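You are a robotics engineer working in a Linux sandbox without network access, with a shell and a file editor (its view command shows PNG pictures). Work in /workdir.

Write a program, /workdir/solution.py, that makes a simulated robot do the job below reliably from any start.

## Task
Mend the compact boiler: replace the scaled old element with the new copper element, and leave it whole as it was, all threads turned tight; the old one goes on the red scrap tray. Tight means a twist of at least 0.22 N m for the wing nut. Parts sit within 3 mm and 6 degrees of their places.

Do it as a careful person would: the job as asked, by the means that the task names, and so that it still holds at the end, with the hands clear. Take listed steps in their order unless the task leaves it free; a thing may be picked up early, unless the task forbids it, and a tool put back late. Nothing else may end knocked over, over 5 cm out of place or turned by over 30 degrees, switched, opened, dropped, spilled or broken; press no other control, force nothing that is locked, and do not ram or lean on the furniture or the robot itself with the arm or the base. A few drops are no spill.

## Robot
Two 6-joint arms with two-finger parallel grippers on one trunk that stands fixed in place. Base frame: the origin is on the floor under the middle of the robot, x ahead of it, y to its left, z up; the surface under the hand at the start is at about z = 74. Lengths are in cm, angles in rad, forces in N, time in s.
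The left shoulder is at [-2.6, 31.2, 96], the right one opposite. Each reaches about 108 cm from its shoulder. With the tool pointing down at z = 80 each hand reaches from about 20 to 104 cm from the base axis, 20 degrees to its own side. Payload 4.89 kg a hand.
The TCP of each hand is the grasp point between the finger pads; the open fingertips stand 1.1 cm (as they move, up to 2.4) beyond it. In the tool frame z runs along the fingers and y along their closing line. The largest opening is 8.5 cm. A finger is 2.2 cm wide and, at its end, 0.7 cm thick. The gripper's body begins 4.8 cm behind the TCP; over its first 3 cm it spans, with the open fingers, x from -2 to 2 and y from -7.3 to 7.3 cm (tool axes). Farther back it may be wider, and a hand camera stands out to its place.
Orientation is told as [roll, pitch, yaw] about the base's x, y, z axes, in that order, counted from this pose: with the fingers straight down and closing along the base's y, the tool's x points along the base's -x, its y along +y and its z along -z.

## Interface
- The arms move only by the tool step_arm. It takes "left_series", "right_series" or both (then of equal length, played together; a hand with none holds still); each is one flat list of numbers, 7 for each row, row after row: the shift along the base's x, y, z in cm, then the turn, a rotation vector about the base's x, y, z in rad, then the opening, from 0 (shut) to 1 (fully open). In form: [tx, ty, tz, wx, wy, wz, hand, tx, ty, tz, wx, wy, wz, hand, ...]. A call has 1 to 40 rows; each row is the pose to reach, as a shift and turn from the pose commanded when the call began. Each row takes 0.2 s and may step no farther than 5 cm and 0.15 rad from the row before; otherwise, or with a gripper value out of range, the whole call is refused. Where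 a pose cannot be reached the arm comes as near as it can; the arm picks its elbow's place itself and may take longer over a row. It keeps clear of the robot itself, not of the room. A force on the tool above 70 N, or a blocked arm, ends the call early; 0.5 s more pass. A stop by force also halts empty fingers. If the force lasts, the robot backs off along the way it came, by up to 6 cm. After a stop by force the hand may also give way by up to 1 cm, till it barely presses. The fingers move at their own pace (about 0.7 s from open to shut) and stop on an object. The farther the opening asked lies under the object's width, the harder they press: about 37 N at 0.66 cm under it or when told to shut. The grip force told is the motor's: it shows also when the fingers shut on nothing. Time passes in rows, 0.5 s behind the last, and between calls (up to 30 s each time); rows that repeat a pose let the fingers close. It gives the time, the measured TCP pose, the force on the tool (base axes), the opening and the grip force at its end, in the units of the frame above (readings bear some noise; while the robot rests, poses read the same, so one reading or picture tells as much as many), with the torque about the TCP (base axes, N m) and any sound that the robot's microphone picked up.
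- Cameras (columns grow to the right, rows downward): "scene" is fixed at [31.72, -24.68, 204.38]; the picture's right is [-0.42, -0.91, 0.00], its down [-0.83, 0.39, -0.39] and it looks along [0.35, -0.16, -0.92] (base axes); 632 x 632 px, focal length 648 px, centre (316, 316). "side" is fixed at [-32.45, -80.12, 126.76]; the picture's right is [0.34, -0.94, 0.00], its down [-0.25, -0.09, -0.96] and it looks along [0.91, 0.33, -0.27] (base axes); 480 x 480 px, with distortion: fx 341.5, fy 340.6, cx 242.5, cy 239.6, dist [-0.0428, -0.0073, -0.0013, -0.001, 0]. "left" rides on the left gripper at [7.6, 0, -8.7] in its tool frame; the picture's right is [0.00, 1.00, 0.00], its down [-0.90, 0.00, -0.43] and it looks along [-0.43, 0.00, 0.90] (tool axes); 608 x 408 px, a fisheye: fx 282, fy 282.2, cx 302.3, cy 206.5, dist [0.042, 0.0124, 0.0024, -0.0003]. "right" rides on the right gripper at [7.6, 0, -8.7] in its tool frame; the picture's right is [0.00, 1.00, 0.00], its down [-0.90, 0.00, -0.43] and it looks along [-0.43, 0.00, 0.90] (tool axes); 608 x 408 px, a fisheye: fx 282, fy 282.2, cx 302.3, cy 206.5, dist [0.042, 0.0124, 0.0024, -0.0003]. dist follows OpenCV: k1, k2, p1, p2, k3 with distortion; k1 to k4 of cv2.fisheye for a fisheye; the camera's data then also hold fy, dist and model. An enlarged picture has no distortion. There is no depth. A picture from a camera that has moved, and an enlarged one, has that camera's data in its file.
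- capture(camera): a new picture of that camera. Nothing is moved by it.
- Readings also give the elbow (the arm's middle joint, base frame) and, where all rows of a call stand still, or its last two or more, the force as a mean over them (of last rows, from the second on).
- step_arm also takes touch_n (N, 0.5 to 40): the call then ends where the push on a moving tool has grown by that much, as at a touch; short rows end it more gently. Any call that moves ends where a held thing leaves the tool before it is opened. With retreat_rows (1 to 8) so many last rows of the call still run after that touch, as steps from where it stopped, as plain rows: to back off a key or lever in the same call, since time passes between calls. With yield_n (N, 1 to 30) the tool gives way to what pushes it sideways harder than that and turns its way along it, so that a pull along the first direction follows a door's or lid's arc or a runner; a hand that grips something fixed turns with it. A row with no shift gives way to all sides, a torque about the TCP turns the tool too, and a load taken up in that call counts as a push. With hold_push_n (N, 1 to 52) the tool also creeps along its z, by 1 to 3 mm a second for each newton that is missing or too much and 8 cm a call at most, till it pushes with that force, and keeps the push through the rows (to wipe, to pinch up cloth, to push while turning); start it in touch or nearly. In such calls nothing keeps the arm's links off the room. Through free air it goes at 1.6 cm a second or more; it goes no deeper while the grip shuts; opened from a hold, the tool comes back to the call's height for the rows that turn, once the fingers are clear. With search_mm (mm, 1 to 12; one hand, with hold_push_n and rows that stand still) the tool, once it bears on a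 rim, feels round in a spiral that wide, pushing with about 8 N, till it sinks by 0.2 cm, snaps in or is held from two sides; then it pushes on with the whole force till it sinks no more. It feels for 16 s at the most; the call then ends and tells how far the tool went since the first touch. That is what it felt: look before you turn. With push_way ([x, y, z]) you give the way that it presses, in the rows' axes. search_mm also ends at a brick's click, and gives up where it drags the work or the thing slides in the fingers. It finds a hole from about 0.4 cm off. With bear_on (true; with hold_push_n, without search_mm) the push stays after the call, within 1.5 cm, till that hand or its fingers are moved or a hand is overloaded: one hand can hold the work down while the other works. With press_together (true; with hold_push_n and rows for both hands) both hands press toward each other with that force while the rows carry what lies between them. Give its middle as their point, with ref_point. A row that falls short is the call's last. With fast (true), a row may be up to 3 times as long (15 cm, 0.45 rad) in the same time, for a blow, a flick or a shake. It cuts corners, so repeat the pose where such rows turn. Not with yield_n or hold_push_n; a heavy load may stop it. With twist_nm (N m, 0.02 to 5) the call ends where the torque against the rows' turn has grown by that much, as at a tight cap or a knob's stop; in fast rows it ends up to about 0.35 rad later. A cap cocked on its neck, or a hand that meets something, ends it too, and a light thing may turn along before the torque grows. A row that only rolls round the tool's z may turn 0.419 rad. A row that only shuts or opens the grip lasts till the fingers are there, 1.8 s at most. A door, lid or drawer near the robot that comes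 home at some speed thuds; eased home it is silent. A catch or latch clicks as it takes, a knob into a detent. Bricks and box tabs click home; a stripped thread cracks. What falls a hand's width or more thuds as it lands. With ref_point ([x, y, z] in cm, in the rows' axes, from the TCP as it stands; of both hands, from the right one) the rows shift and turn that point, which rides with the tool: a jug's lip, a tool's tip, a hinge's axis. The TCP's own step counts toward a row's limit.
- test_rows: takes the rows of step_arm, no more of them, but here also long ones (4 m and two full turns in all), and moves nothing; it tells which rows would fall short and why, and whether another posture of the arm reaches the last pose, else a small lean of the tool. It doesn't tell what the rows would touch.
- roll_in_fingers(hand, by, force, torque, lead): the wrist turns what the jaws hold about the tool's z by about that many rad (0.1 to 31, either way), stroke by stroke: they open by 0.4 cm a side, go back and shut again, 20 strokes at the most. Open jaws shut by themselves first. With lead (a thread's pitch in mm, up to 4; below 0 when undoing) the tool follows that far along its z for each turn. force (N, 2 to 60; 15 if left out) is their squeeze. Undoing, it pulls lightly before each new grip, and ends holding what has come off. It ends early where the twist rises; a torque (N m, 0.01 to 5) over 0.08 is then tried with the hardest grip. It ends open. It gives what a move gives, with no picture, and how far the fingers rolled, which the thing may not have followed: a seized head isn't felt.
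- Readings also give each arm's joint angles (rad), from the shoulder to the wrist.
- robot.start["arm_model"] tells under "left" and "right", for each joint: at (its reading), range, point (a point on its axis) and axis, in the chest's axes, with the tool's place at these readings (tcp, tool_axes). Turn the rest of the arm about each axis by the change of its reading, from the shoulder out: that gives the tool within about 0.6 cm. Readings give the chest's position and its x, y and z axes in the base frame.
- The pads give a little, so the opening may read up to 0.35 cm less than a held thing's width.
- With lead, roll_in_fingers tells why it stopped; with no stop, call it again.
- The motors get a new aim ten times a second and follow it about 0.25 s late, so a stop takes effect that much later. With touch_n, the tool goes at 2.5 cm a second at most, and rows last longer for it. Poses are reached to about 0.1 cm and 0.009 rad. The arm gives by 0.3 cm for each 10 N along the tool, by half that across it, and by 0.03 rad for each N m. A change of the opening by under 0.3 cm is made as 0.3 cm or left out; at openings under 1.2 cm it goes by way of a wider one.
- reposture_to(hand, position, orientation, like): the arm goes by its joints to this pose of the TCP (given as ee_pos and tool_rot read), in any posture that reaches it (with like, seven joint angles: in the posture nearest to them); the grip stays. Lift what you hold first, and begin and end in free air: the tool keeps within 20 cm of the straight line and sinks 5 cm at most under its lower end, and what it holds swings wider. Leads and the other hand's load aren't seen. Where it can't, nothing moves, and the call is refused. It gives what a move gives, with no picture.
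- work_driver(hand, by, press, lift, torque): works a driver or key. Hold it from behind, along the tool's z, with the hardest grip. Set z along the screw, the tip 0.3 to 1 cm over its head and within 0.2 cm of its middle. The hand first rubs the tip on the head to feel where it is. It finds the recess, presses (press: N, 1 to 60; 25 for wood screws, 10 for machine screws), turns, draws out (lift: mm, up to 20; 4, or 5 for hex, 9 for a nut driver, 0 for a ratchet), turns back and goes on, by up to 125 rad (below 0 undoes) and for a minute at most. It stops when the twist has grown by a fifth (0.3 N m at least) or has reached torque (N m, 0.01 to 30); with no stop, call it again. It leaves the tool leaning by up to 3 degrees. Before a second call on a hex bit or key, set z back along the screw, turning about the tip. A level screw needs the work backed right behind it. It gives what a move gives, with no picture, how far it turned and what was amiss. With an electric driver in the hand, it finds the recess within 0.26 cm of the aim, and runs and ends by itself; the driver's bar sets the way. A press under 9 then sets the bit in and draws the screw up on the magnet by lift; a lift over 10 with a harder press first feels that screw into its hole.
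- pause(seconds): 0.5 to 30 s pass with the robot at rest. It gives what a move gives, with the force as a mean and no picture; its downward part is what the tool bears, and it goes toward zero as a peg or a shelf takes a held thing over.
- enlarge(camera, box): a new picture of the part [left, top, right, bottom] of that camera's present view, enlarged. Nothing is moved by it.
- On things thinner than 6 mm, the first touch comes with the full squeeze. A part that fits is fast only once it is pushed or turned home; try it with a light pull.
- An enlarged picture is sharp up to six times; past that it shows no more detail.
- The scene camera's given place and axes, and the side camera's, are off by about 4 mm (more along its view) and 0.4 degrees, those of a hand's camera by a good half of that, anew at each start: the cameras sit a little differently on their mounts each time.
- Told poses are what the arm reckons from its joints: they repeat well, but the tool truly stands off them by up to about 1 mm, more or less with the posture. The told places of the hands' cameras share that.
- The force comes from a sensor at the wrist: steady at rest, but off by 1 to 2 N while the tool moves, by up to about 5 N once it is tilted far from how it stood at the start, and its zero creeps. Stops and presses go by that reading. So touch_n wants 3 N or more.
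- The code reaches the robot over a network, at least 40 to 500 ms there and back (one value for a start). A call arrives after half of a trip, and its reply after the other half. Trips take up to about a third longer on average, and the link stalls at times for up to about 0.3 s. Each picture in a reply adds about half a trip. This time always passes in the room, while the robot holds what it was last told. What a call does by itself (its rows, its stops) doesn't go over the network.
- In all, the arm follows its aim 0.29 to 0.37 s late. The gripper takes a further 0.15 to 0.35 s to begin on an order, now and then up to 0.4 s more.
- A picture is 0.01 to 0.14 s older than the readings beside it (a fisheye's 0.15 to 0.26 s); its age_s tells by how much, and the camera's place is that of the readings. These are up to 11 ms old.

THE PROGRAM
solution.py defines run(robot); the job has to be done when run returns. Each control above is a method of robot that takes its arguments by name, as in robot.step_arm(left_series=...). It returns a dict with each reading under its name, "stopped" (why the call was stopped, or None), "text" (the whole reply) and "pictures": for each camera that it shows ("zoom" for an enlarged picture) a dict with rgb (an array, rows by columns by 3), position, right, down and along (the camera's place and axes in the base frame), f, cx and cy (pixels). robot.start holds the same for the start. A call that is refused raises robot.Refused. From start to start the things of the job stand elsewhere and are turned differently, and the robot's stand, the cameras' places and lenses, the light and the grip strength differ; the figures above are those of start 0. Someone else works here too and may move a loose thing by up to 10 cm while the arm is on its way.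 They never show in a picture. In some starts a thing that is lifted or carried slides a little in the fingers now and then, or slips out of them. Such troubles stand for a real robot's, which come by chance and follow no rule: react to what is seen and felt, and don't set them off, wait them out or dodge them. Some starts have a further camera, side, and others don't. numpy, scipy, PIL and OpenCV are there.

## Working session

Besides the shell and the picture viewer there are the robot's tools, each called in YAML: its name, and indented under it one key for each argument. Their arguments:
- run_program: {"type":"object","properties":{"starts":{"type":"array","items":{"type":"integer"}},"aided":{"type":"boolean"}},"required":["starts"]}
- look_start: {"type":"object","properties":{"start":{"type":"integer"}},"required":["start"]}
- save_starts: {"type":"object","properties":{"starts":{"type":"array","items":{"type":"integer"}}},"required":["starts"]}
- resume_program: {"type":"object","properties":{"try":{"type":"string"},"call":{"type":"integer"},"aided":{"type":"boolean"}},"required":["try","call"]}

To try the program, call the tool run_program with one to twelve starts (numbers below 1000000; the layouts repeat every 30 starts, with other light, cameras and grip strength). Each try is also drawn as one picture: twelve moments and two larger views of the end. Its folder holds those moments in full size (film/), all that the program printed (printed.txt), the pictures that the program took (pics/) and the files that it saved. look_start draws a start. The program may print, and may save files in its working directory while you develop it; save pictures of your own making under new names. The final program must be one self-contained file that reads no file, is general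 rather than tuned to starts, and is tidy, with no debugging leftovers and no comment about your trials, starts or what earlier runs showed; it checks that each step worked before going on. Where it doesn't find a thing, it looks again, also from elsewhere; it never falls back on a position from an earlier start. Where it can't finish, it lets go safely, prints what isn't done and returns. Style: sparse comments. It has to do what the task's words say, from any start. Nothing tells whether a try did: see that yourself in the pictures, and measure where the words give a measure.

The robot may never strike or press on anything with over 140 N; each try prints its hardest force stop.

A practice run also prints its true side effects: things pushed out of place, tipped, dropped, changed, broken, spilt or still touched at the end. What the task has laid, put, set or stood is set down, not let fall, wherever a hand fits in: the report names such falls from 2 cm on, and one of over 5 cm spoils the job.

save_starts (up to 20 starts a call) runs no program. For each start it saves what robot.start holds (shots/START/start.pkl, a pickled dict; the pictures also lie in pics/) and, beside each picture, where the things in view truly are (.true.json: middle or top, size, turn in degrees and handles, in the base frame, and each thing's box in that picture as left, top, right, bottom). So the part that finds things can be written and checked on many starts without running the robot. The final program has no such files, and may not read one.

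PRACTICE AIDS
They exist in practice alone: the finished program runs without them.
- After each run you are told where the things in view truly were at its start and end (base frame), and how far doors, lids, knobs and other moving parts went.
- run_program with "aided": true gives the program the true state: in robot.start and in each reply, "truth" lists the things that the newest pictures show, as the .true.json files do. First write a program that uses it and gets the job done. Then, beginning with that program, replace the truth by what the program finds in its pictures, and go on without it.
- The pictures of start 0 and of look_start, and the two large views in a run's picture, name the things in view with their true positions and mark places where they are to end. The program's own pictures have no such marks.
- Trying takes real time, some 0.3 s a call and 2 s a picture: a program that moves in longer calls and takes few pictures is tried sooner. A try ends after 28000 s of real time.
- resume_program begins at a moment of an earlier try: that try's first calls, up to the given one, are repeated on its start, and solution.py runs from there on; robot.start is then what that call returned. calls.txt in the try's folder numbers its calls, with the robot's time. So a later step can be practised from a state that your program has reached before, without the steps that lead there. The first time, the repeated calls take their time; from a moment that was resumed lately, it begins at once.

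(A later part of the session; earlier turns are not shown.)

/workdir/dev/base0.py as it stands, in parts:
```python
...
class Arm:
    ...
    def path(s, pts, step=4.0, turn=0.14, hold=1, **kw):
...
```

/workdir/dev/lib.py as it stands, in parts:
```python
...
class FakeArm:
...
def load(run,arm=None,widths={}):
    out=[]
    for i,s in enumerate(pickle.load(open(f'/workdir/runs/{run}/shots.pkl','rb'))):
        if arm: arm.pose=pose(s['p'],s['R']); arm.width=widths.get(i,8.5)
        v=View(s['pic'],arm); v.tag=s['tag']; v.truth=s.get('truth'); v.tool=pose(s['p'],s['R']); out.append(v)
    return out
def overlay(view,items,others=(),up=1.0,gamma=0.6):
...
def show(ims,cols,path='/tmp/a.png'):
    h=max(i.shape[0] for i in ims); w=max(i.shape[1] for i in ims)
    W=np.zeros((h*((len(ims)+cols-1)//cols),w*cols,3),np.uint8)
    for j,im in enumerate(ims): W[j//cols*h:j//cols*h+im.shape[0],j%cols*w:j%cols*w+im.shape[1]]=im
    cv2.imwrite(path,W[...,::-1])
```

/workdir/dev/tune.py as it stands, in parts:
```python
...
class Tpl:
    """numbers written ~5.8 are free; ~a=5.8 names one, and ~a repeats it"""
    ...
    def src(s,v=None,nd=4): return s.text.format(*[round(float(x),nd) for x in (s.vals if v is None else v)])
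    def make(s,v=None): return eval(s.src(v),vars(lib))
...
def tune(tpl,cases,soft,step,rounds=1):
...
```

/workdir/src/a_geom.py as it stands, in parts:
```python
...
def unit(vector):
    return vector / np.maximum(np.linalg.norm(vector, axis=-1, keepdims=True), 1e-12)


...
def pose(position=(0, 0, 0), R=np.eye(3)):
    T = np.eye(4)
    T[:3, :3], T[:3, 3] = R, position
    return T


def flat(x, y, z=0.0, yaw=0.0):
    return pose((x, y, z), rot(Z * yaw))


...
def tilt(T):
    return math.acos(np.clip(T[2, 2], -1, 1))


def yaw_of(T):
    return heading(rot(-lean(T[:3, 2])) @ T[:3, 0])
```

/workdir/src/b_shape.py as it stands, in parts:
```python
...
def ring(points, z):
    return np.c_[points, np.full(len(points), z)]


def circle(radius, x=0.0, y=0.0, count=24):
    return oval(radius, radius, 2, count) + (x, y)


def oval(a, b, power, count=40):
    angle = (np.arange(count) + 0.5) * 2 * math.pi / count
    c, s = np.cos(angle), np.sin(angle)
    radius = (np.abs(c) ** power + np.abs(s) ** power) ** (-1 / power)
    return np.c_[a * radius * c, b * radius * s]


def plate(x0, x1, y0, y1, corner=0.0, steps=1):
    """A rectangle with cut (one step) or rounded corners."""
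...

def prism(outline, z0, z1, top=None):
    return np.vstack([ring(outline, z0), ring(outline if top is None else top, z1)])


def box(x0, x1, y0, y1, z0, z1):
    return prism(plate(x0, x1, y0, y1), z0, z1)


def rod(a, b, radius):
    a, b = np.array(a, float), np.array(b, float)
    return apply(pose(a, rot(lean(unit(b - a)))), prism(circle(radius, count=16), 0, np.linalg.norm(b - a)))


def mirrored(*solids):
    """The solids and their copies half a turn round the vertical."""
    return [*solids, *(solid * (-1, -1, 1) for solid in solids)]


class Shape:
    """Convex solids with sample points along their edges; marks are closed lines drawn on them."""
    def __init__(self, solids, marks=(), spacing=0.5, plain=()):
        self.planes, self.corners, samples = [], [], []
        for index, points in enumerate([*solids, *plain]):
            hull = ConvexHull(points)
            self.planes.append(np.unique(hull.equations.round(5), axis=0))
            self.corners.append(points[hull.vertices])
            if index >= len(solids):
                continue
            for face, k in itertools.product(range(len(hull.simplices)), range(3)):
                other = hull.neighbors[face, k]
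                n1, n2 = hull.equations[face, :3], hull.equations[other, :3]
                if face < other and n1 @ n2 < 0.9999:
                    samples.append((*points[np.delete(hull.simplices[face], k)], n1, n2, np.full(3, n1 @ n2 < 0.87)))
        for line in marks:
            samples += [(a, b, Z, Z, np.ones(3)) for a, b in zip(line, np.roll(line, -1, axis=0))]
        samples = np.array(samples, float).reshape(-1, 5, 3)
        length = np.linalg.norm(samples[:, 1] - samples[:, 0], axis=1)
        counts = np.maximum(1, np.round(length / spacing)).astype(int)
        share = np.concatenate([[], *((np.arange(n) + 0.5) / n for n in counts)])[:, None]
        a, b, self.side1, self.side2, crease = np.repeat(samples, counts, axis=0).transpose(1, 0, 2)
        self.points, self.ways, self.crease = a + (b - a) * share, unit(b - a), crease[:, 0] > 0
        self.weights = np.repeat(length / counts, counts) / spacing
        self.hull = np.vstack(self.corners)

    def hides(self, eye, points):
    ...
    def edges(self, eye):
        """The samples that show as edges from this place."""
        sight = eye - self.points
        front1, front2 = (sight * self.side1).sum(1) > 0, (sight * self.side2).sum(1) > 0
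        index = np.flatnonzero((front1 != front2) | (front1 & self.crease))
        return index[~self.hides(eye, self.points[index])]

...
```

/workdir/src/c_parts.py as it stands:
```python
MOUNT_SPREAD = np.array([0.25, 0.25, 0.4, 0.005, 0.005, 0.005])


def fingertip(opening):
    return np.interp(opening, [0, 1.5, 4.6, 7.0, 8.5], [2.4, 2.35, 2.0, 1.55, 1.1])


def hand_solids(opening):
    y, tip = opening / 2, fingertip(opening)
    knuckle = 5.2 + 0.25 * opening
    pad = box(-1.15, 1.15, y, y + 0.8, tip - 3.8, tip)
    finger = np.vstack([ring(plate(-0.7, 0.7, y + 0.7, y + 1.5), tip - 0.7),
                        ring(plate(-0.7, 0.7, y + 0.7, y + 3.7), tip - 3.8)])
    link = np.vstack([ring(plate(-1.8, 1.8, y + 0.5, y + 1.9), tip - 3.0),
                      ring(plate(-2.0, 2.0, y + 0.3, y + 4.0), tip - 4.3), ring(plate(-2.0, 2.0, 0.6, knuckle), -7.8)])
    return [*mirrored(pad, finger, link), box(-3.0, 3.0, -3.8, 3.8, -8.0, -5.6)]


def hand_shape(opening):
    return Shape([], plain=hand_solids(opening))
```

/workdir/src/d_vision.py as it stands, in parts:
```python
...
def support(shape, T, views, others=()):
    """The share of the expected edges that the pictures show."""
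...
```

View /tmp/a.png

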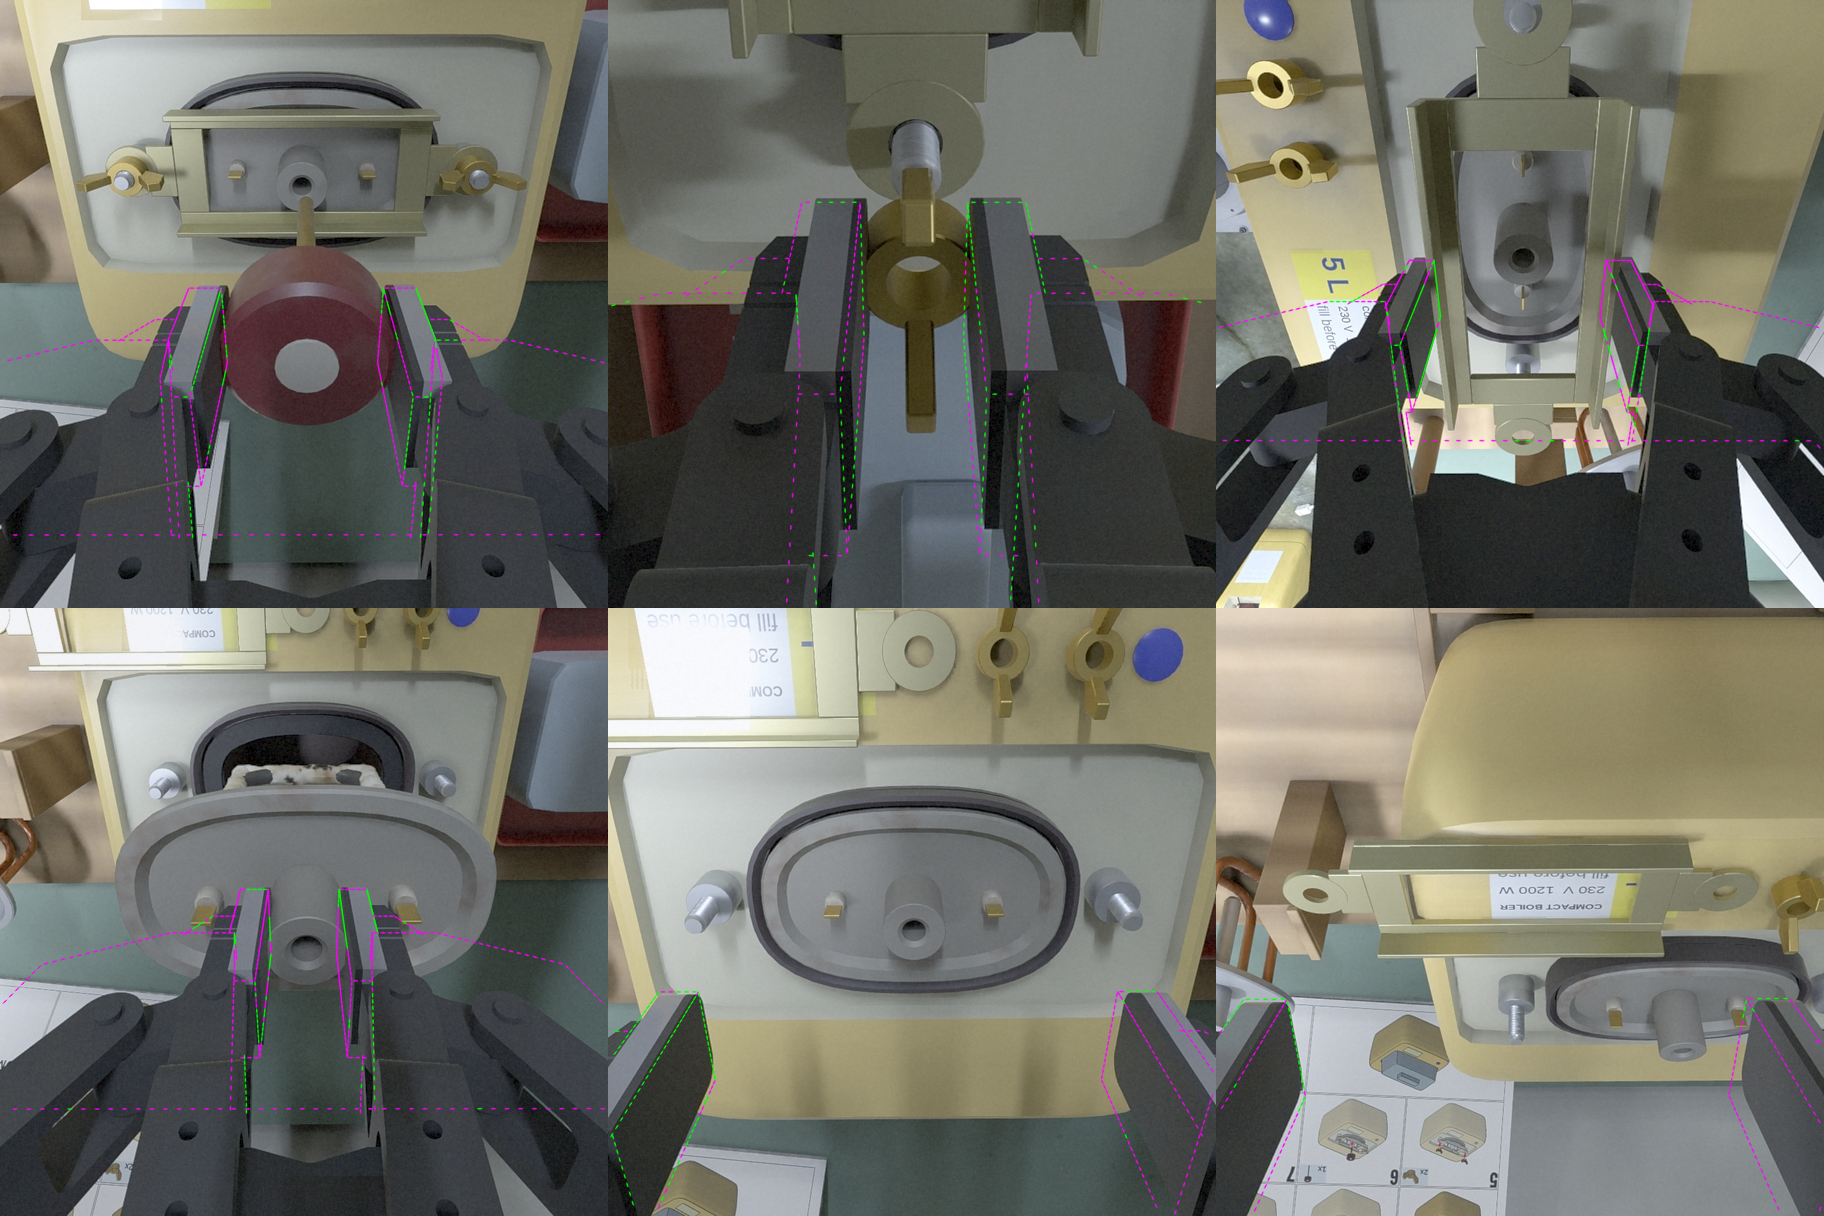

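```bash
cd /workdir; python3 - <<'E'
import re
s=open('src/c_parts.py').read()
a=s.index("    finger = np"); b=s.index("def hand_shape")
s=s[:a]+'''    finger = np.vstack([ring(plate(-0.7, 0.7, y + 0.7, y + 1.4), tip - 0.8),
                        ring(plate(-0.7, 0.7, y + 0.7, y + 2.0), tip - 3.8)])
    link = np.vstack([ring(plate(-1.7, 1.7, y + 0.4, y + 1.9), tip - 3.7),
                      ring(plate(-1.1, 1.1, y + 0.4, y + 3.9), tip - 4.2), ring(plate(-2.0, 2.0, 0.6, knuckle), -7.8)])
    return [*mirrored(pad, finger, link), box(-3.0, 3.0, -3.8, 3.8, -8.0, -6.0)]


'''+s[b:]
open('src/c_parts.py','w').write(s)
s=open('src/b_shape.py').read()
s=s.replace('''def prism(''','''def fourfold(quarter):
    quarter = np.array(quarter, float)
    half = np.vstack([quarter, quarter[::-1] * (-1, 1)])
    return np.vstack([half, -half])


def prism(''',1)
open('src/b_shape.py','w').write(s)
E
cat > /tmp/t1.py <<'E'
import sys; sys.path.insert(0,'/workdir/dev')
from tune import *
arm=FakeArm()
D=load('009_start8',arm,{4:5.61,10:2.04,11:2.04}); V=load('010_start8',arm)
tpl=Tpl('''Shape([prism(oval(~4.15, ~6.35, ~2.6), 89.4, ~90.7),
  *mirrored(prism(circle(~0.9, 0, 7.8), 89.4, ~zp=90.8), np.vstack([prism(circle(~0.39, 0, 7.8), ~zp, ~92.4), ring(circle(~0.28, 0, 7.8), ~92.7)]))],
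  [ring(fourfold([(~5.85, 0.01), (~5.75, ~8.4), (~5.45, ~10.2), (~4.5, ~10.9), (0.01, ~11.05)]), 90.2),
   ring(plate(~-10.8, ~-7.1, ~-8.9, ~-4.05), 90.2), ring(circle(~0.82, ~-8.9, ~8.05), ~90.3),
   ring(plate(~-12.1, ~11.5, -~yb=11.8, ~yb, ~2.8, 5), 90.2)], spacing=0.3)''')
B=flat(80.03,25.12,0,math.radians(2.3))
views=V[6:10]+D[6:10]+D[2:4]
for soft,step in [(0.12,0.1),(0.08,0.06),(0.05,0.04),(0.04,0.025),(0.035,0.015)]:
    sh=tpl.make(); t=time.time()
    B,sc=fit(sh,B,views,[1,1,0,0,0,0.03],4*soft,calibrate=arm)
    print(B[:3,3],math.degrees(yaw_of(B)),sc,arm.mount,time.time()-t)
    tune(tpl,[(B,views,[])],soft,step)
print(tpl.src(nd=2)); pickle.dump((B,arm.mount),open('/tmp/cal8.pkl','wb'))
sh=tpl.make()
show([overlay(v,[(sh,B)]) for v in views[:6]],3)
E
time python3 /tmp/t1.py
```

```text
[80.027 25.158  0.   ] 2.153974758333757 0.560787184622114 [-0.093  0.209  0.328 -0.003  0.002  0.005] 0.865668535232544
soft 0.12 score 0.8309585515430025 5977.953178635651
[80.025 25.158  0.   ] 2.285090096247864 0.6262866984818344 [-0.115  0.188  0.309 -0.004  0.003  0.004] 0.35634732246398926
soft 0.08 score 0.7971368576505665 5973.365862922155
[80.027 25.16   0.   ] 2.3086240013213013 0.6602779651550835 [-0.124  0.172  0.306 -0.005  0.004  0.004] 0.26126980781555176
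soft 0.05 score 0.7354531607746637 5975.417700683101
[80.028 25.159  0.   ] 2.253934809222536 0.6772676058802627 [-0.106  0.175  0.305 -0.005  0.003  0.005] 0.24863123893737793
soft 0.04 score 0.7004161087399885 5986.515530572902
[80.027 25.159  0.   ] 2.2577086722756547 0.6852127928619525 [-0.106  0.176  0.303 -0.005  0.003  0.005] 0.23617863655090332
soft 0.035 score 0.6903289836860452 5984.695886217378
Shape([prism(oval(4.17, 6.35, 2.6), 89.4, 90.68),
  *mirrored(prism(circle(0.89, 0, 7.8), 89.4, 90.81), np.vstack([prism(circle(0.39, 0, 7.8), 90.81, 92.43), ring(circle(0.3, 0, 7.8), 92.6)]))],
  [ring(fourfold([(5.82, 0.01), (5.8, 8.44), (5.48, 10.36), (4.5, 11.0), (0.01, 11.01)]), 90.2),
   ring(plate(-10.62, -6.86, -8.76, -3.97), 90.2), ring(circle(0.6, -8.82, 7.93), 90.28),
   ring(plate(-12.25, 11.65, -11.59, 11.59, 2.97, 5), 90.2)], spacing=0.3)
real	0m24.731s
user	0m24.773s
sys	0m0.116s
```

View /tmp/a.png

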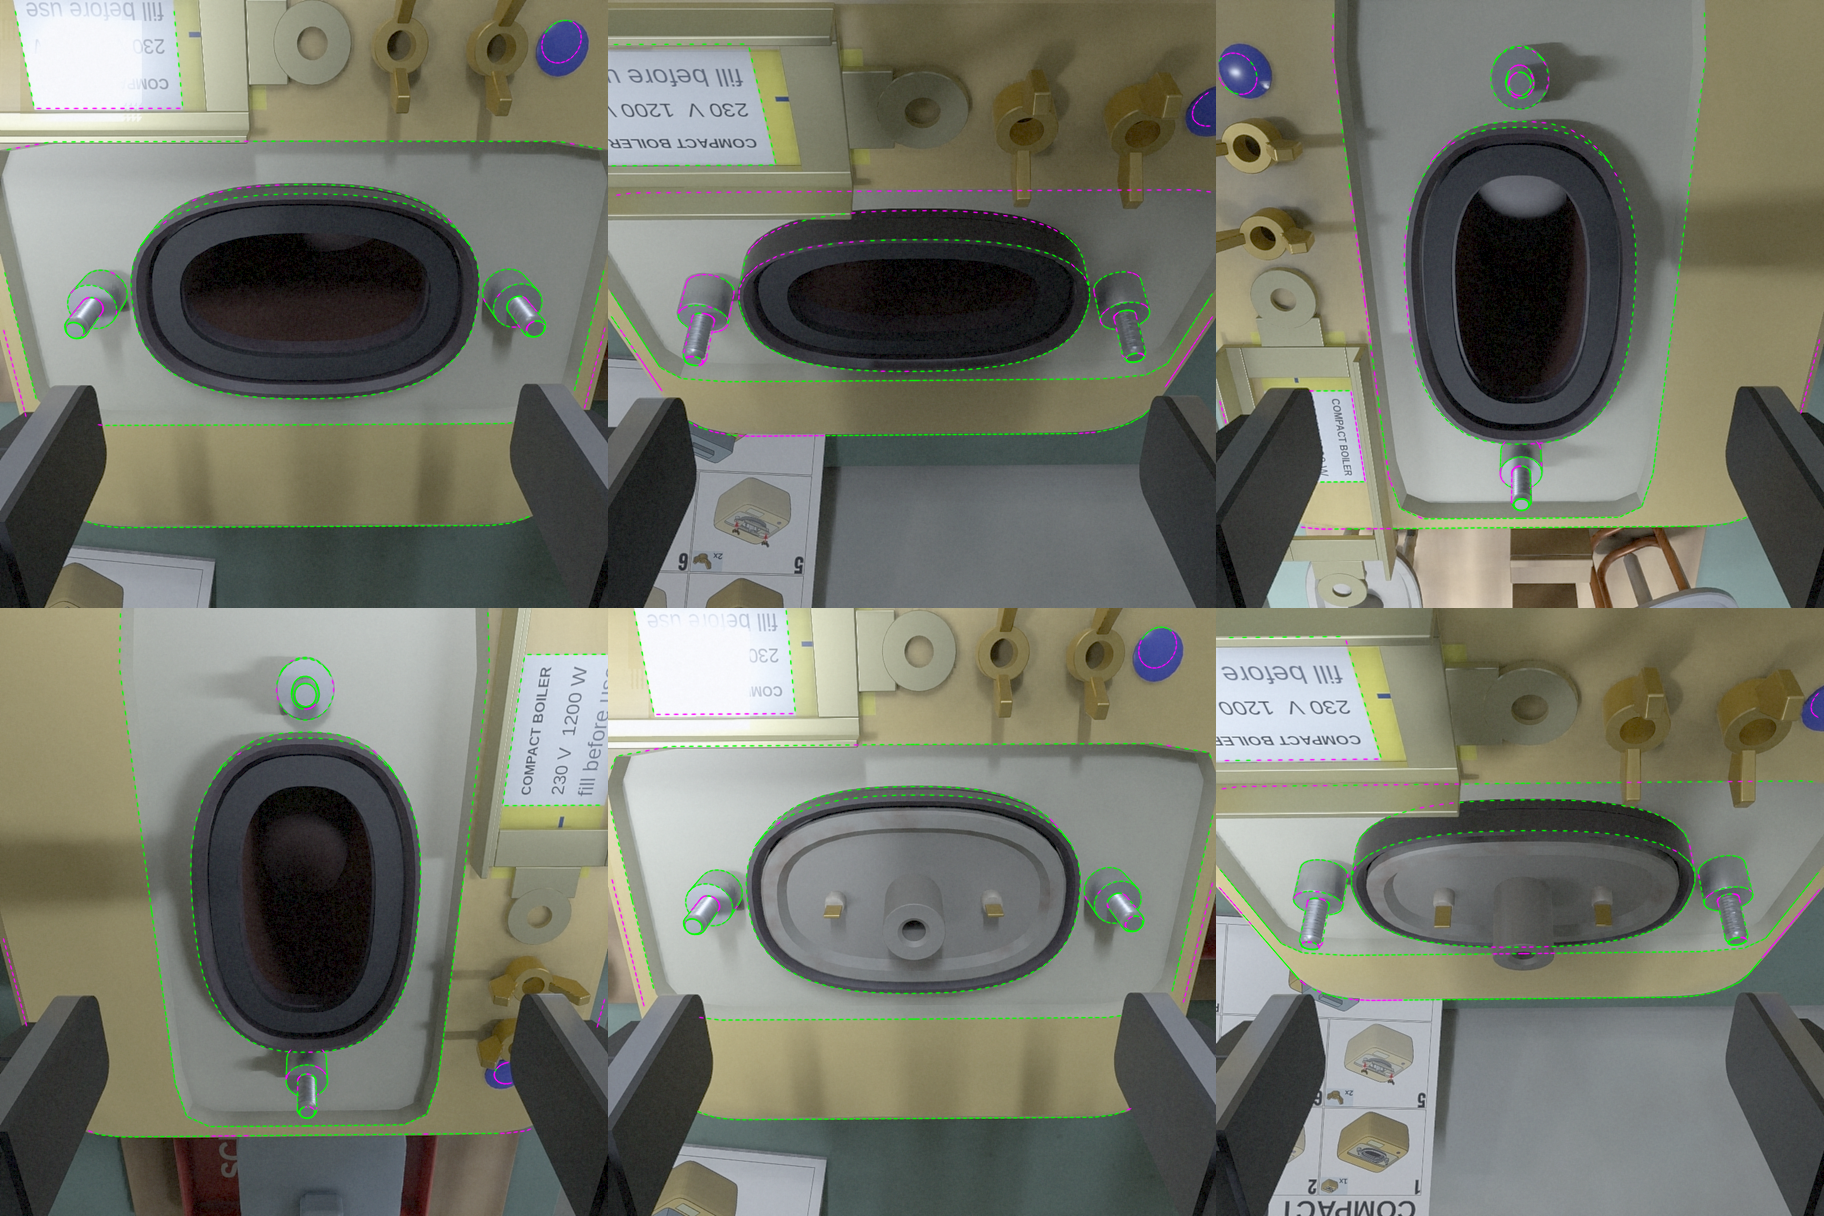

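```bash
cd /workdir; cat > /tmp/t2.py <<'E'
import sys; sys.path.insert(0,'/workdir/dev')
from tune import *
arm=FakeArm()
B,arm.mount=pickle.load(open('/tmp/cal8.pkl','rb'))
D=load('009_start8',arm,{4:5.61,10:2.04,11:2.04}); V=load('010_start8',arm); W=load('004_start8',arm); A=load('007_start8',arm,{0:4,1:4,4:1.47})
def job(text,cases,spread,steps=[(0.1,0.08),(0.06,0.04),(0.04,0.025),(0.03,0.012)],k=1):
    tpl=Tpl(text); cases=[list(c) for c in cases]
    for soft,step in steps:
        sh=tpl.make()
        for c in cases:
            c[0],sc=fit(sh,c[0],c[1],spread,4*soft*k,c[2])
        tune(tpl,cases,soft*k,step*k)
    for c in cases: print((inv(B)@c[0])[:3,3],math.degrees(yaw_of(inv(B)@c[0])),math.degrees(tilt(c[0])),support(sh,c[0],c[1],c[2]))
    print(tpl.src(nd=2)); sh=tpl.make()
    return [overlay(v,[(sh,c[0])],c[2]) for c in cases for v in c[1]]
which=sys.argv[1]
if which=='el':
    newT=flat(90.2,-2.45,84.5,math.radians(2.3+60))
    text='''Shape([np.vstack([prism(oval(~a=3.6, ~b=5.8, ~p=2.6), 0, ~0.35), ring(oval(~a - 0.15, ~b - 0.15, ~p), ~top=0.6)]), prism(circle(~1.0), 0.4, 3.0),
      rod((0, 0, 0), (0, 0, ~-6.0), ~0.5), *mirrored(rod((~x=1.2, ~y=2.9, 0), (~x, ~y, ~-8.0), ~r=0.33), rod((~x, -~y, 0), (~x, -~y, -8.0), ~r), rod((~x, -2.1, ~z=-8.85), (~x, 2.1, ~z), ~r))],
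      [ring(oval(~2.95, ~5.15, ~p), ~top), ring(circle(~0.36), ~2.8), *mirrored(ring(plate(-0.05, 0.05, ~2.7, ~3.3), ~1.9))], spacing=0.3)'''
    sh=Tpl(text).make(); best=None
    for yw in np.arange(0,3.14,0.15):
        T,sc=fit(sh,flat(90.2,-2.45,84.5,yw),V[3:6],[1,1,.3,.1,.1,.2],1.5)
        if best is None or sc>best[1]: best=(T,sc)
    print(best)
    ims=job(text,[(best[0],V[3:6],[]),(B@flat(-10,-24,84.4),V[0:3],[])],[.5,.5,.3,.05,.05,.1])
    show(ims,3)
if which=='frame':
    text='''Shape(mirrored(box(~2.55, ~w=2.8, -~l=5.75, ~l, 0, ~1.4), box(~i=1.85, ~w, -~l, ~l, 0, ~t=0.3), box(-~i, ~i, ~4.4, ~l, 0, ~t), box(-~s=1.1, ~s, ~l, ~6.95, 0, ~t), prism(circle(~1.1, 0, 7.8), 0, ~t)),
      mirrored(ring(circle(~0.45, 0, 7.8), ~t)), spacing=0.3)'''
    ims=job(text,[(B@flat(0,0,90.8),D[2:4],[]),(B@flat(-8.7,-7.8,90.2),[D[5],D[6],V[8]],[]),(B@flat(0,0,94.3),[D[4]],[])],[.5,.5,.02,.005,.005,.05])
    show(ims,3)
if which=='nut':
    text='''Shape([prism(circle(~0.75), 0, ~h=1.0), *mirrored(np.array([(x, y, z) for x in (-~t=0.17, ~t) for y, z in [(0.55, ~0.3), (~1.6, ~0.9), (~1.8, ~1.9), (~1.35, ~2.1), (0.55, ~1.05)]]))],
      [ring(circle(~0.4), ~h)], spacing=0.12)'''
    ims=job(text,[(B@flat(-8.7,5.8,90.2,1.57),D[0:2],[]),(B@flat(-8.7,2.8,90.2,1.57),D[0:2],[]),(B@flat(0,7.8,91.1),[W[1],W[4],W[10]],[]),(A[4].tool@pose((0,0,2.85),DOWN)@flat(0,0,0,1.57),[A[4]],[])],[.3,.3,.03,.005,.005,.2],k=0.7)
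    show(ims,3)
    print(inv(A[4].tool)@B)
if which=='thermo':
    text='''Shape([np.vstack([prism(circle(~2.0), 0, ~1.75), ring(circle(~1.78), ~h=2.0)]), rod((0, 0, 0), (0, 0, -8.0), ~0.3)], [ring(circle(~0.7), ~h + 0.03)], spacing=0.2)'''
    ims=job(text,[(B@flat(0,0,93.2),[W[2],W[5],W[11]],[]),(B@flat(-10.4,-33.2,83.6),[A[2]],[]),(A[0].tool@pose((0,0,2.4),DOWN),[A[0]],[])],[.3,.3,.1,.01,.01,0])
    show(ims,3)
if which=='cover':
    text='''Shape([np.vstack([prism(fourfold([(~5.5, ~8.3), (~5.15, ~10.1), (~4.2, ~10.7)]), 0, ~6.6), ring(fourfold([(~5.2, ~8.2), (~4.9, ~9.9), (~4.1, ~10.4)]), ~h=6.9)]), box(-1.3, 1.3, -~l=4.0, ~l, ~h, 8.4)], spacing=0.5)'''
    ims=job(text,[(flat(78.0,51.7,78.2,math.radians(2.3)),V[10:13],[])],[1,1,.02,.005,.005,.05],k=1.5)
    show(ims,3)
E
python3 /tmp/t2.py el; cp /tmp/a.png /tmp/b.png; python3 /tmp/t2.py frame
```

```text
(array([[-0.468, -0.881,  0.074, 90.306],
       [ 0.884, -0.465,  0.051, -2.382],
       [-0.011,  0.089,  0.996, 84.519],
       [ 0.   ,  0.   ,  0.   ,  1.   ]]), np.float64(0.298833229208702))
soft 0.1 score 0.5394672861912894 3432.373073315379
soft 0.06 score 0.5055622465378493 3460.763400874521
soft 0.04 score 0.4413916978419278 3462.7502250091566
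soft 0.03 score 0.3899300971782014 3459.904120807786
[  9.202 -27.902  84.557] 114.86739584128337 6.062065435469436 0.40802828111262507
[ -9.962 -24.303  84.406] 0.21276938641899873 1.576926874970859 0.4238701125841636
Shape([np.vstack([prism(oval(3.61, 5.81, 2.6), 0, 0.43), ring(oval(3.61 - 0.15, 5.81 - 0.15, 2.6), 0.55)]), prism(circle(1.1), 0.4, 3.0),
      rod((0, 0, 0), (0, 0, -5.88), 0.38), *mirrored(rod((1.33, 2.9, 0), (1.33, 2.9, -8.05), 0.35), rod((1.33, -2.9, 0), (1.33, -2.9, -8.0), 0.35), rod((1.33, -2.1, -8.74), (1.33, 2.1, -8.74), 0.35))],
      [ring(oval(3.0, 5.2, 2.6), 0.55), ring(circle(0.36), 2.8), *mirrored(ring(plate(-0.05, 0.05, 2.79, 3.2), 1.74))], spacing=0.3)
soft 0.1 score 0.7810041644657884 3111.000975493257
soft 0.06 score 0.7359528112544536 3113.8299380459857
soft 0.04 score 0.6710926521867276 3115.141471673551
soft 0.03 score 0.6584873458032993 3125.0276358839205
[-0.016 -0.017 90.836] 0.02807124408278295 0.5043137042182115 0.6684676494973214
[-8.712 -7.6   90.185] 0.0232642025469929 0.3677900318364027 0.643162449406986
[-0.028  0.02  94.322] -0.0021309650824586426 0.15391942068411377 0.6367034714363726
Shape(mirrored(box(2.55, 2.79, -5.78, 5.78, 0, 1.37), box(2.01, 2.79, -5.78, 5.78, 0, 0.26), box(-2.01, 2.01, 4.43, 5.78, 0, 0.26), box(-1.19, 1.19, 5.78, 7.04, 0, 0.26), prism(circle(1.2, 0, 7.8), 0, 0.26)),
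      mirrored(ring(circle(0.48, 0, 7.8), 0.26)), spacing=0.3)
```

View /tmp/b.png

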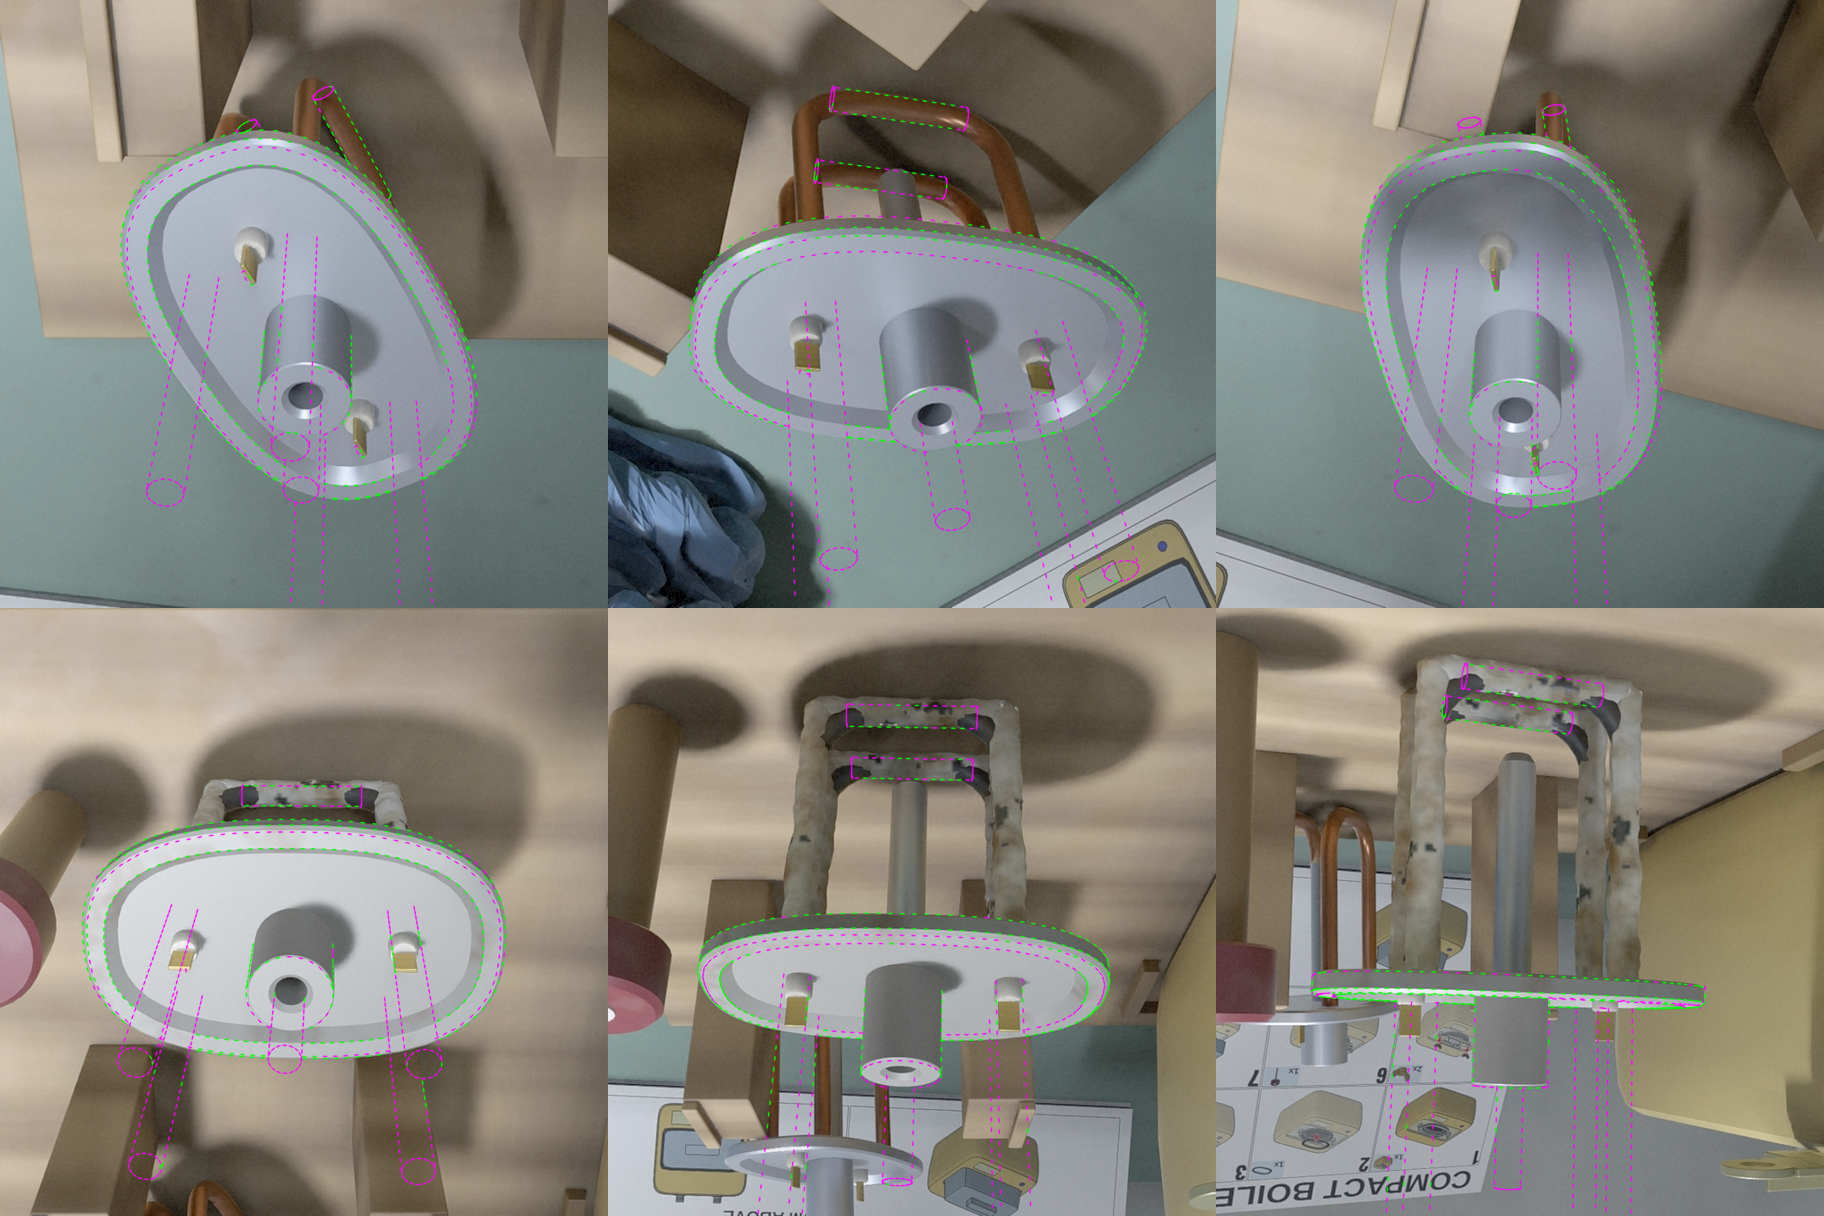

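View /tmp/a.png

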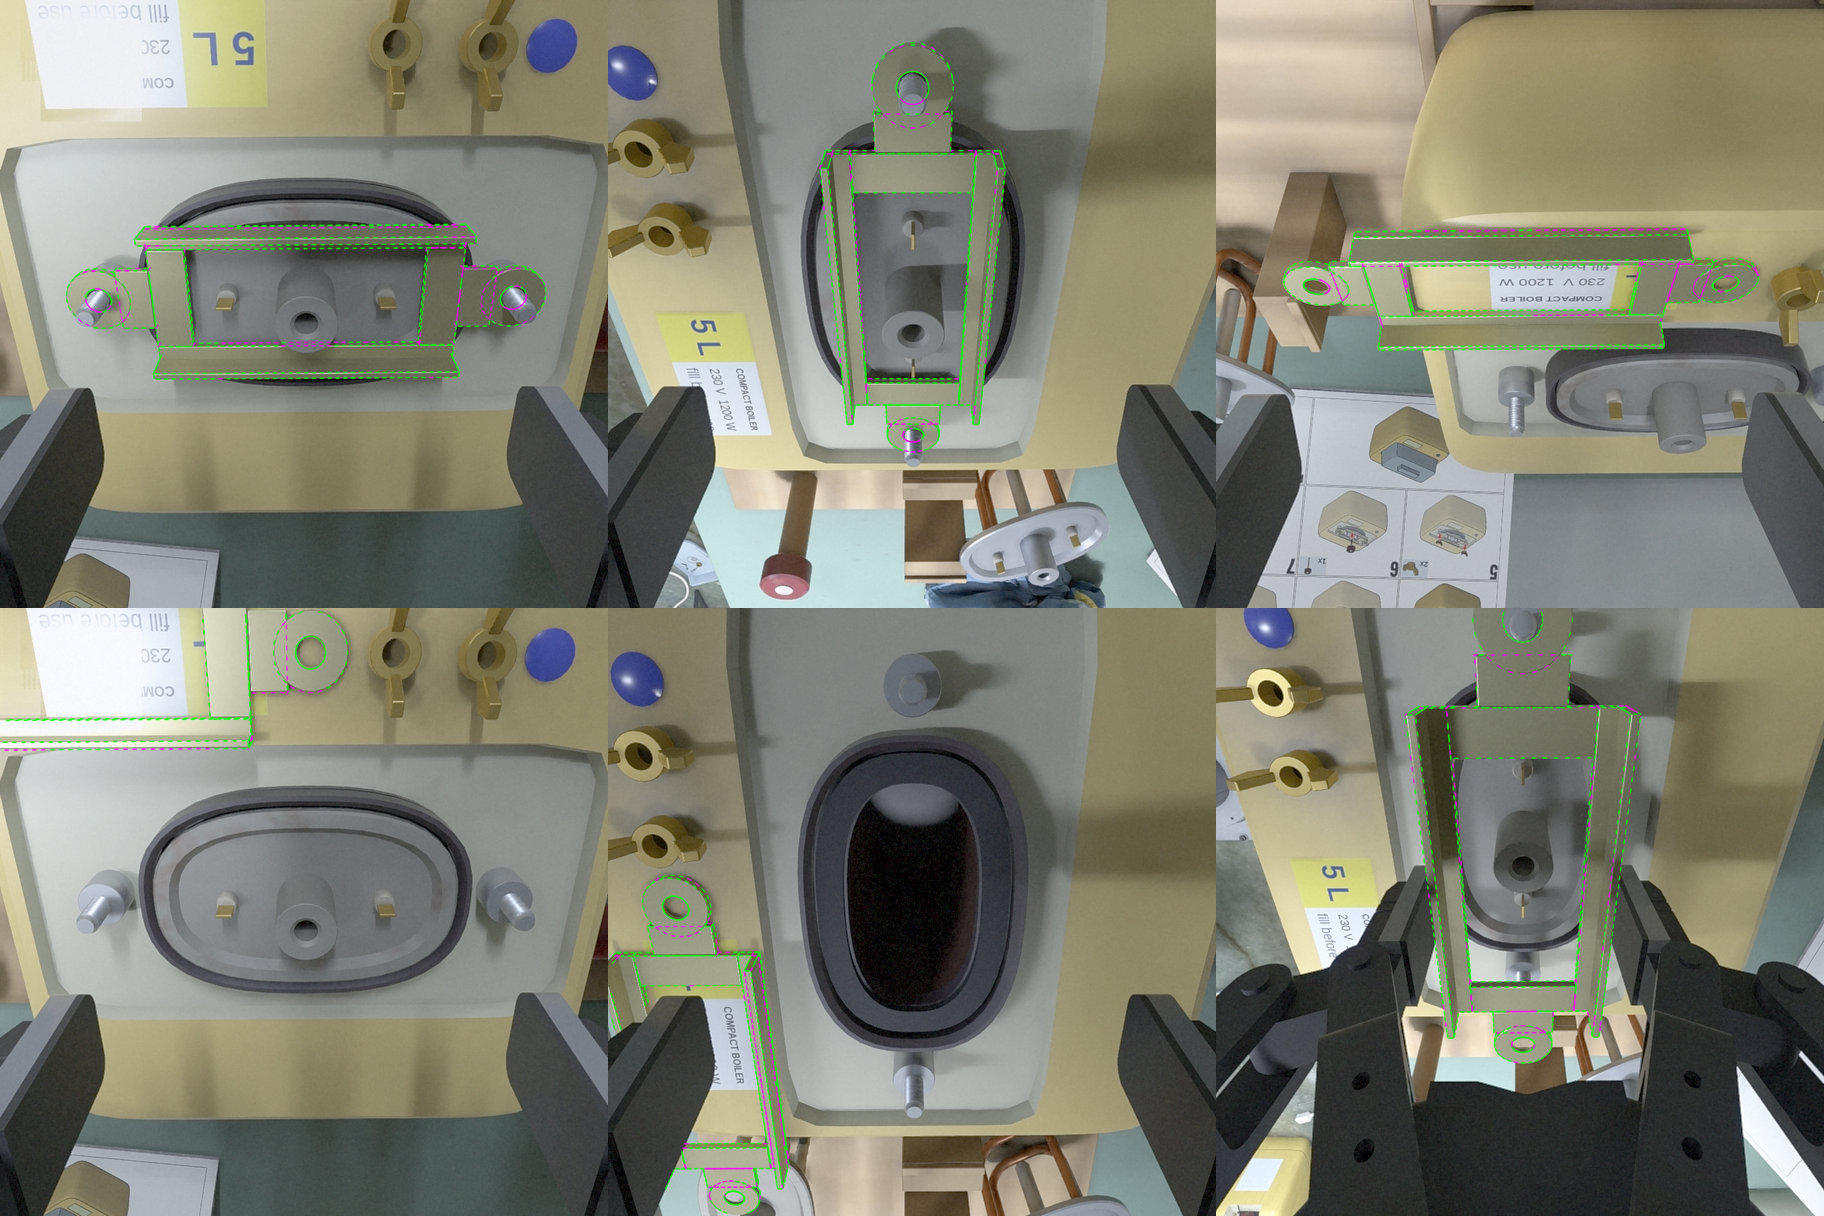

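```bash
cd /workdir; python3 - <<'E'
s=open('src/b_shape.py').read()
s=s.replace('''        return index[~self.hides(eye, self.points[index])]''','''        return index[~self.hides(eye, self.points[index] + 0.3 * self.drawn[index, None] * Z)]''')
s=s.replace('''np.full(3, n1 @ n2 < 0.87)))''','''(n1 @ n2 < 0.87, 0, 0)))''')
s=s.replace('''(a, b, Z, Z, np.ones(3))''','''(a, b, Z, Z, (1, 1, 0))''')
s=s.replace('''self.side2, crease = np''','''self.side2, kind = np''')
s=s.replace('''        self.points, self.ways, self.crease = a + (b - a) * share, unit(b - a), crease[:, 0] > 0
''','''        self.points, self.ways = a + (b - a) * share, unit(b - a)
        self.crease, self.drawn = kind[:, 0] > 0, kind[:, 1]
''')
open('src/b_shape.py','w').write(s)
s=open('/tmp/t2.py').read()
a=s.index("    text='''Shape([np.vstack([prism(oval"); b=s.index("    sh=Tpl(text)")
s=s[:a]+"""    text='''Shape([prism(oval(~a=3.6, ~b=5.8, ~p=2.6), 0, ~0.48), prism(circle(~1.1), 0.3, 3.0),
      prism(circle(~0.5), ~-7.0, 0), *mirrored(prism(circle(~r=0.36, ~x=1.33, ~y=2.9), -7.8, 0), prism(circle(~r, ~x, -~y), -7.8, 0), rod((~x, -1.9, ~z=-8.8), (~x, 1.9, ~z), ~r),
      prism(circle(~0.38, 0, ~ty=3.0), 0.3, ~tz=0.9), box(-0.04, 0.04, ~ty - 0.31, ~ty + 0.31, ~tz, ~1.8))],
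      [ring(oval(~3.0, ~5.2, ~p), 0.6), ring(oval(~2.7, ~4.9, ~p), ~0.3), ring(circle(~0.38), ~2.8)], spacing=0.3)'''
"""+s[b:]
open('/tmp/t2.py','w').write(s)
E
python3 /tmp/t2.py el; cp /tmp/a.png /tmp/b.png; python3 /tmp/t2.py nut; cp /tmp/a.png /tmp/c.png;  python3 /tmp/t2.py thermo; cp /tmp/a.png /tmp/d.png; python3 /tmp/t2.py cover; python3 - <<'E'
import cv2,numpy as np
b,c,d,a=[cv2.imread(f'/tmp/{k}.png') for k in 'bcda']
cv2.imwrite('/tmp/e.png',np.vstack([b[:608],c[:608],c[608:1216]]))
cv2.imwrite('/tmp/f.png',np.vstack([d,a]))
E
```

```text
(array([[-0.456, -0.885,  0.092, 90.326],
       [ 0.89 , -0.454,  0.047, -2.371],
       [ 0.   ,  0.103,  0.995, 84.479],
       [ 0.   ,  0.   ,  0.   ,  1.   ]]), np.float64(0.5580238517952084))
soft 0.1 score 0.7605345192316746 3332.009505752631
soft 0.06 score 0.693998968648405 3339.255832993561
soft 0.04 score 0.6253267230942667 2863.124742554761
soft 0.03 score 0.5672482694157368 2863.233485170849
[  9.196 -27.921  84.484] 114.99892054003264 5.923608759126665 0.6419155417523268
[ -9.971 -24.309  84.361] 0.075178327410037 1.642114188215772 0.5578672653187595
Shape([prism(oval(3.58, 5.78, 2.6), 0, 0.51), prism(circle(1.1), 0.3, 3.0),
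      prism(circle(0.58), -6.85, 0), *mirrored(prism(circle(0.4, 1.35, 2.94), -7.8, 0), prism(circle(0.4, 1.35, -2.94), -7.8, 0), rod((1.35, -1.9, -8.78), (1.35, 1.9, -8.78), 0.4),
      prism(circle(0.38, 0, 3.0), 0.3, 0.79), box(-0.04, 0.04, 3.0 - 0.31, 3.0 + 0.31, 0.79, 1.66))],
      [ring(oval(2.99, 5.19, 2.6), 0.6), ring(oval(2.69, 4.89, 2.6), 0.16), ring(circle(0.41), 2.86)], spacing=0.3)
soft 0.06999999999999999 score 0.8947507853005862 1522.8459988482925
soft 0.041999999999999996 score 0.8738551959668827 1483.468669496415
soft 0.027999999999999997 score 0.8110682696117155 1488.8191596559282
soft 0.020999999999999998 score 0.7516317887791448 1489.7118235044309
[-8.629  5.798 90.16 ] 89.81911108034474 0.06032012446460337 0.8597878770269007
[-8.71   2.826 90.156] 90.04350625090126 0.04900005696118856 0.872202268365191
[-0.033  7.713 91.123] 0.0319085746911898 0.12374892801545144 0.8118342664927979
[-0.038  7.845 94.107] -179.28900839103997 0.2595098214340866 0.8079779999654294
Shape([prism(circle(0.78), 0, 1.04), *mirrored(np.array([(x, y, z) for x in (-0.18, 0.18) for y, z in [(0.55, 0.25), (1.66, 0.94), (1.79, 1.93), (1.31, 2.11), (0.55, 0.95)]]))],
      [ring(circle(0.43), 1.04)], spacing=0.12)
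[[-0.001 -1.     0.007  7.17 ]
 [-1.     0.001  0.005 -0.532]
 [-0.005 -0.007 -1.    96.991]
 [ 0.     0.     0.     1.   ]]
soft 0.1 score 0.711038131529605 1109.7595475700496
soft 0.06 score 0.7109273226827275 1116.2368827610303
soft 0.04 score 0.6842343741624374 1115.6126141415361
soft 0.03 score 0.6552580139774982 1114.4908134631642
[-0.029 -0.078 93.322] -0.00013127423911219114 0.504543303777525 0.6435145213062241
[-10.288 -33.079  83.667] -0.0007171490833235815 1.1718926923390027 0.7228047165012982
[ -0.006   0.06  102.599] 0.037521719829471625 0.6778157809860769 0.6583077539265909
Shape([np.vstack([prism(circle(2.0), 0, 1.75), ring(circle(1.8), 1.96)]), rod((0, 0, 0), (0, 0, -8.0), 0.3)], [ring(circle(0.72), 1.96 + 0.03)], spacing=0.2)
soft 0.15000000000000002 score 0.4755651317038711 967.2306315601436
soft 0.09 score 0.41026198698066363 765.5206784740935
soft 0.06 score 0.3719282444173444 940.7111170974823
soft 0.045 score 0.35058705713475535 926.6794220963994
[-0.989 26.506 78.267] -0.039566488738604674 0.33083608892350486 0.3456217856509244
Shape([np.vstack([prism(fourfold([(5.44, 8.31), (5.06, 10.12), (4.18, 10.57)]), 0, 6.61), ring(fourfold([(5.03, 8.11), (4.84, 10.04), (4.27, 10.52)]), 6.85)]), box(-1.3, 1.3, -4.24, 4.24, 6.85, 8.4)], spacing=0.5)
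```

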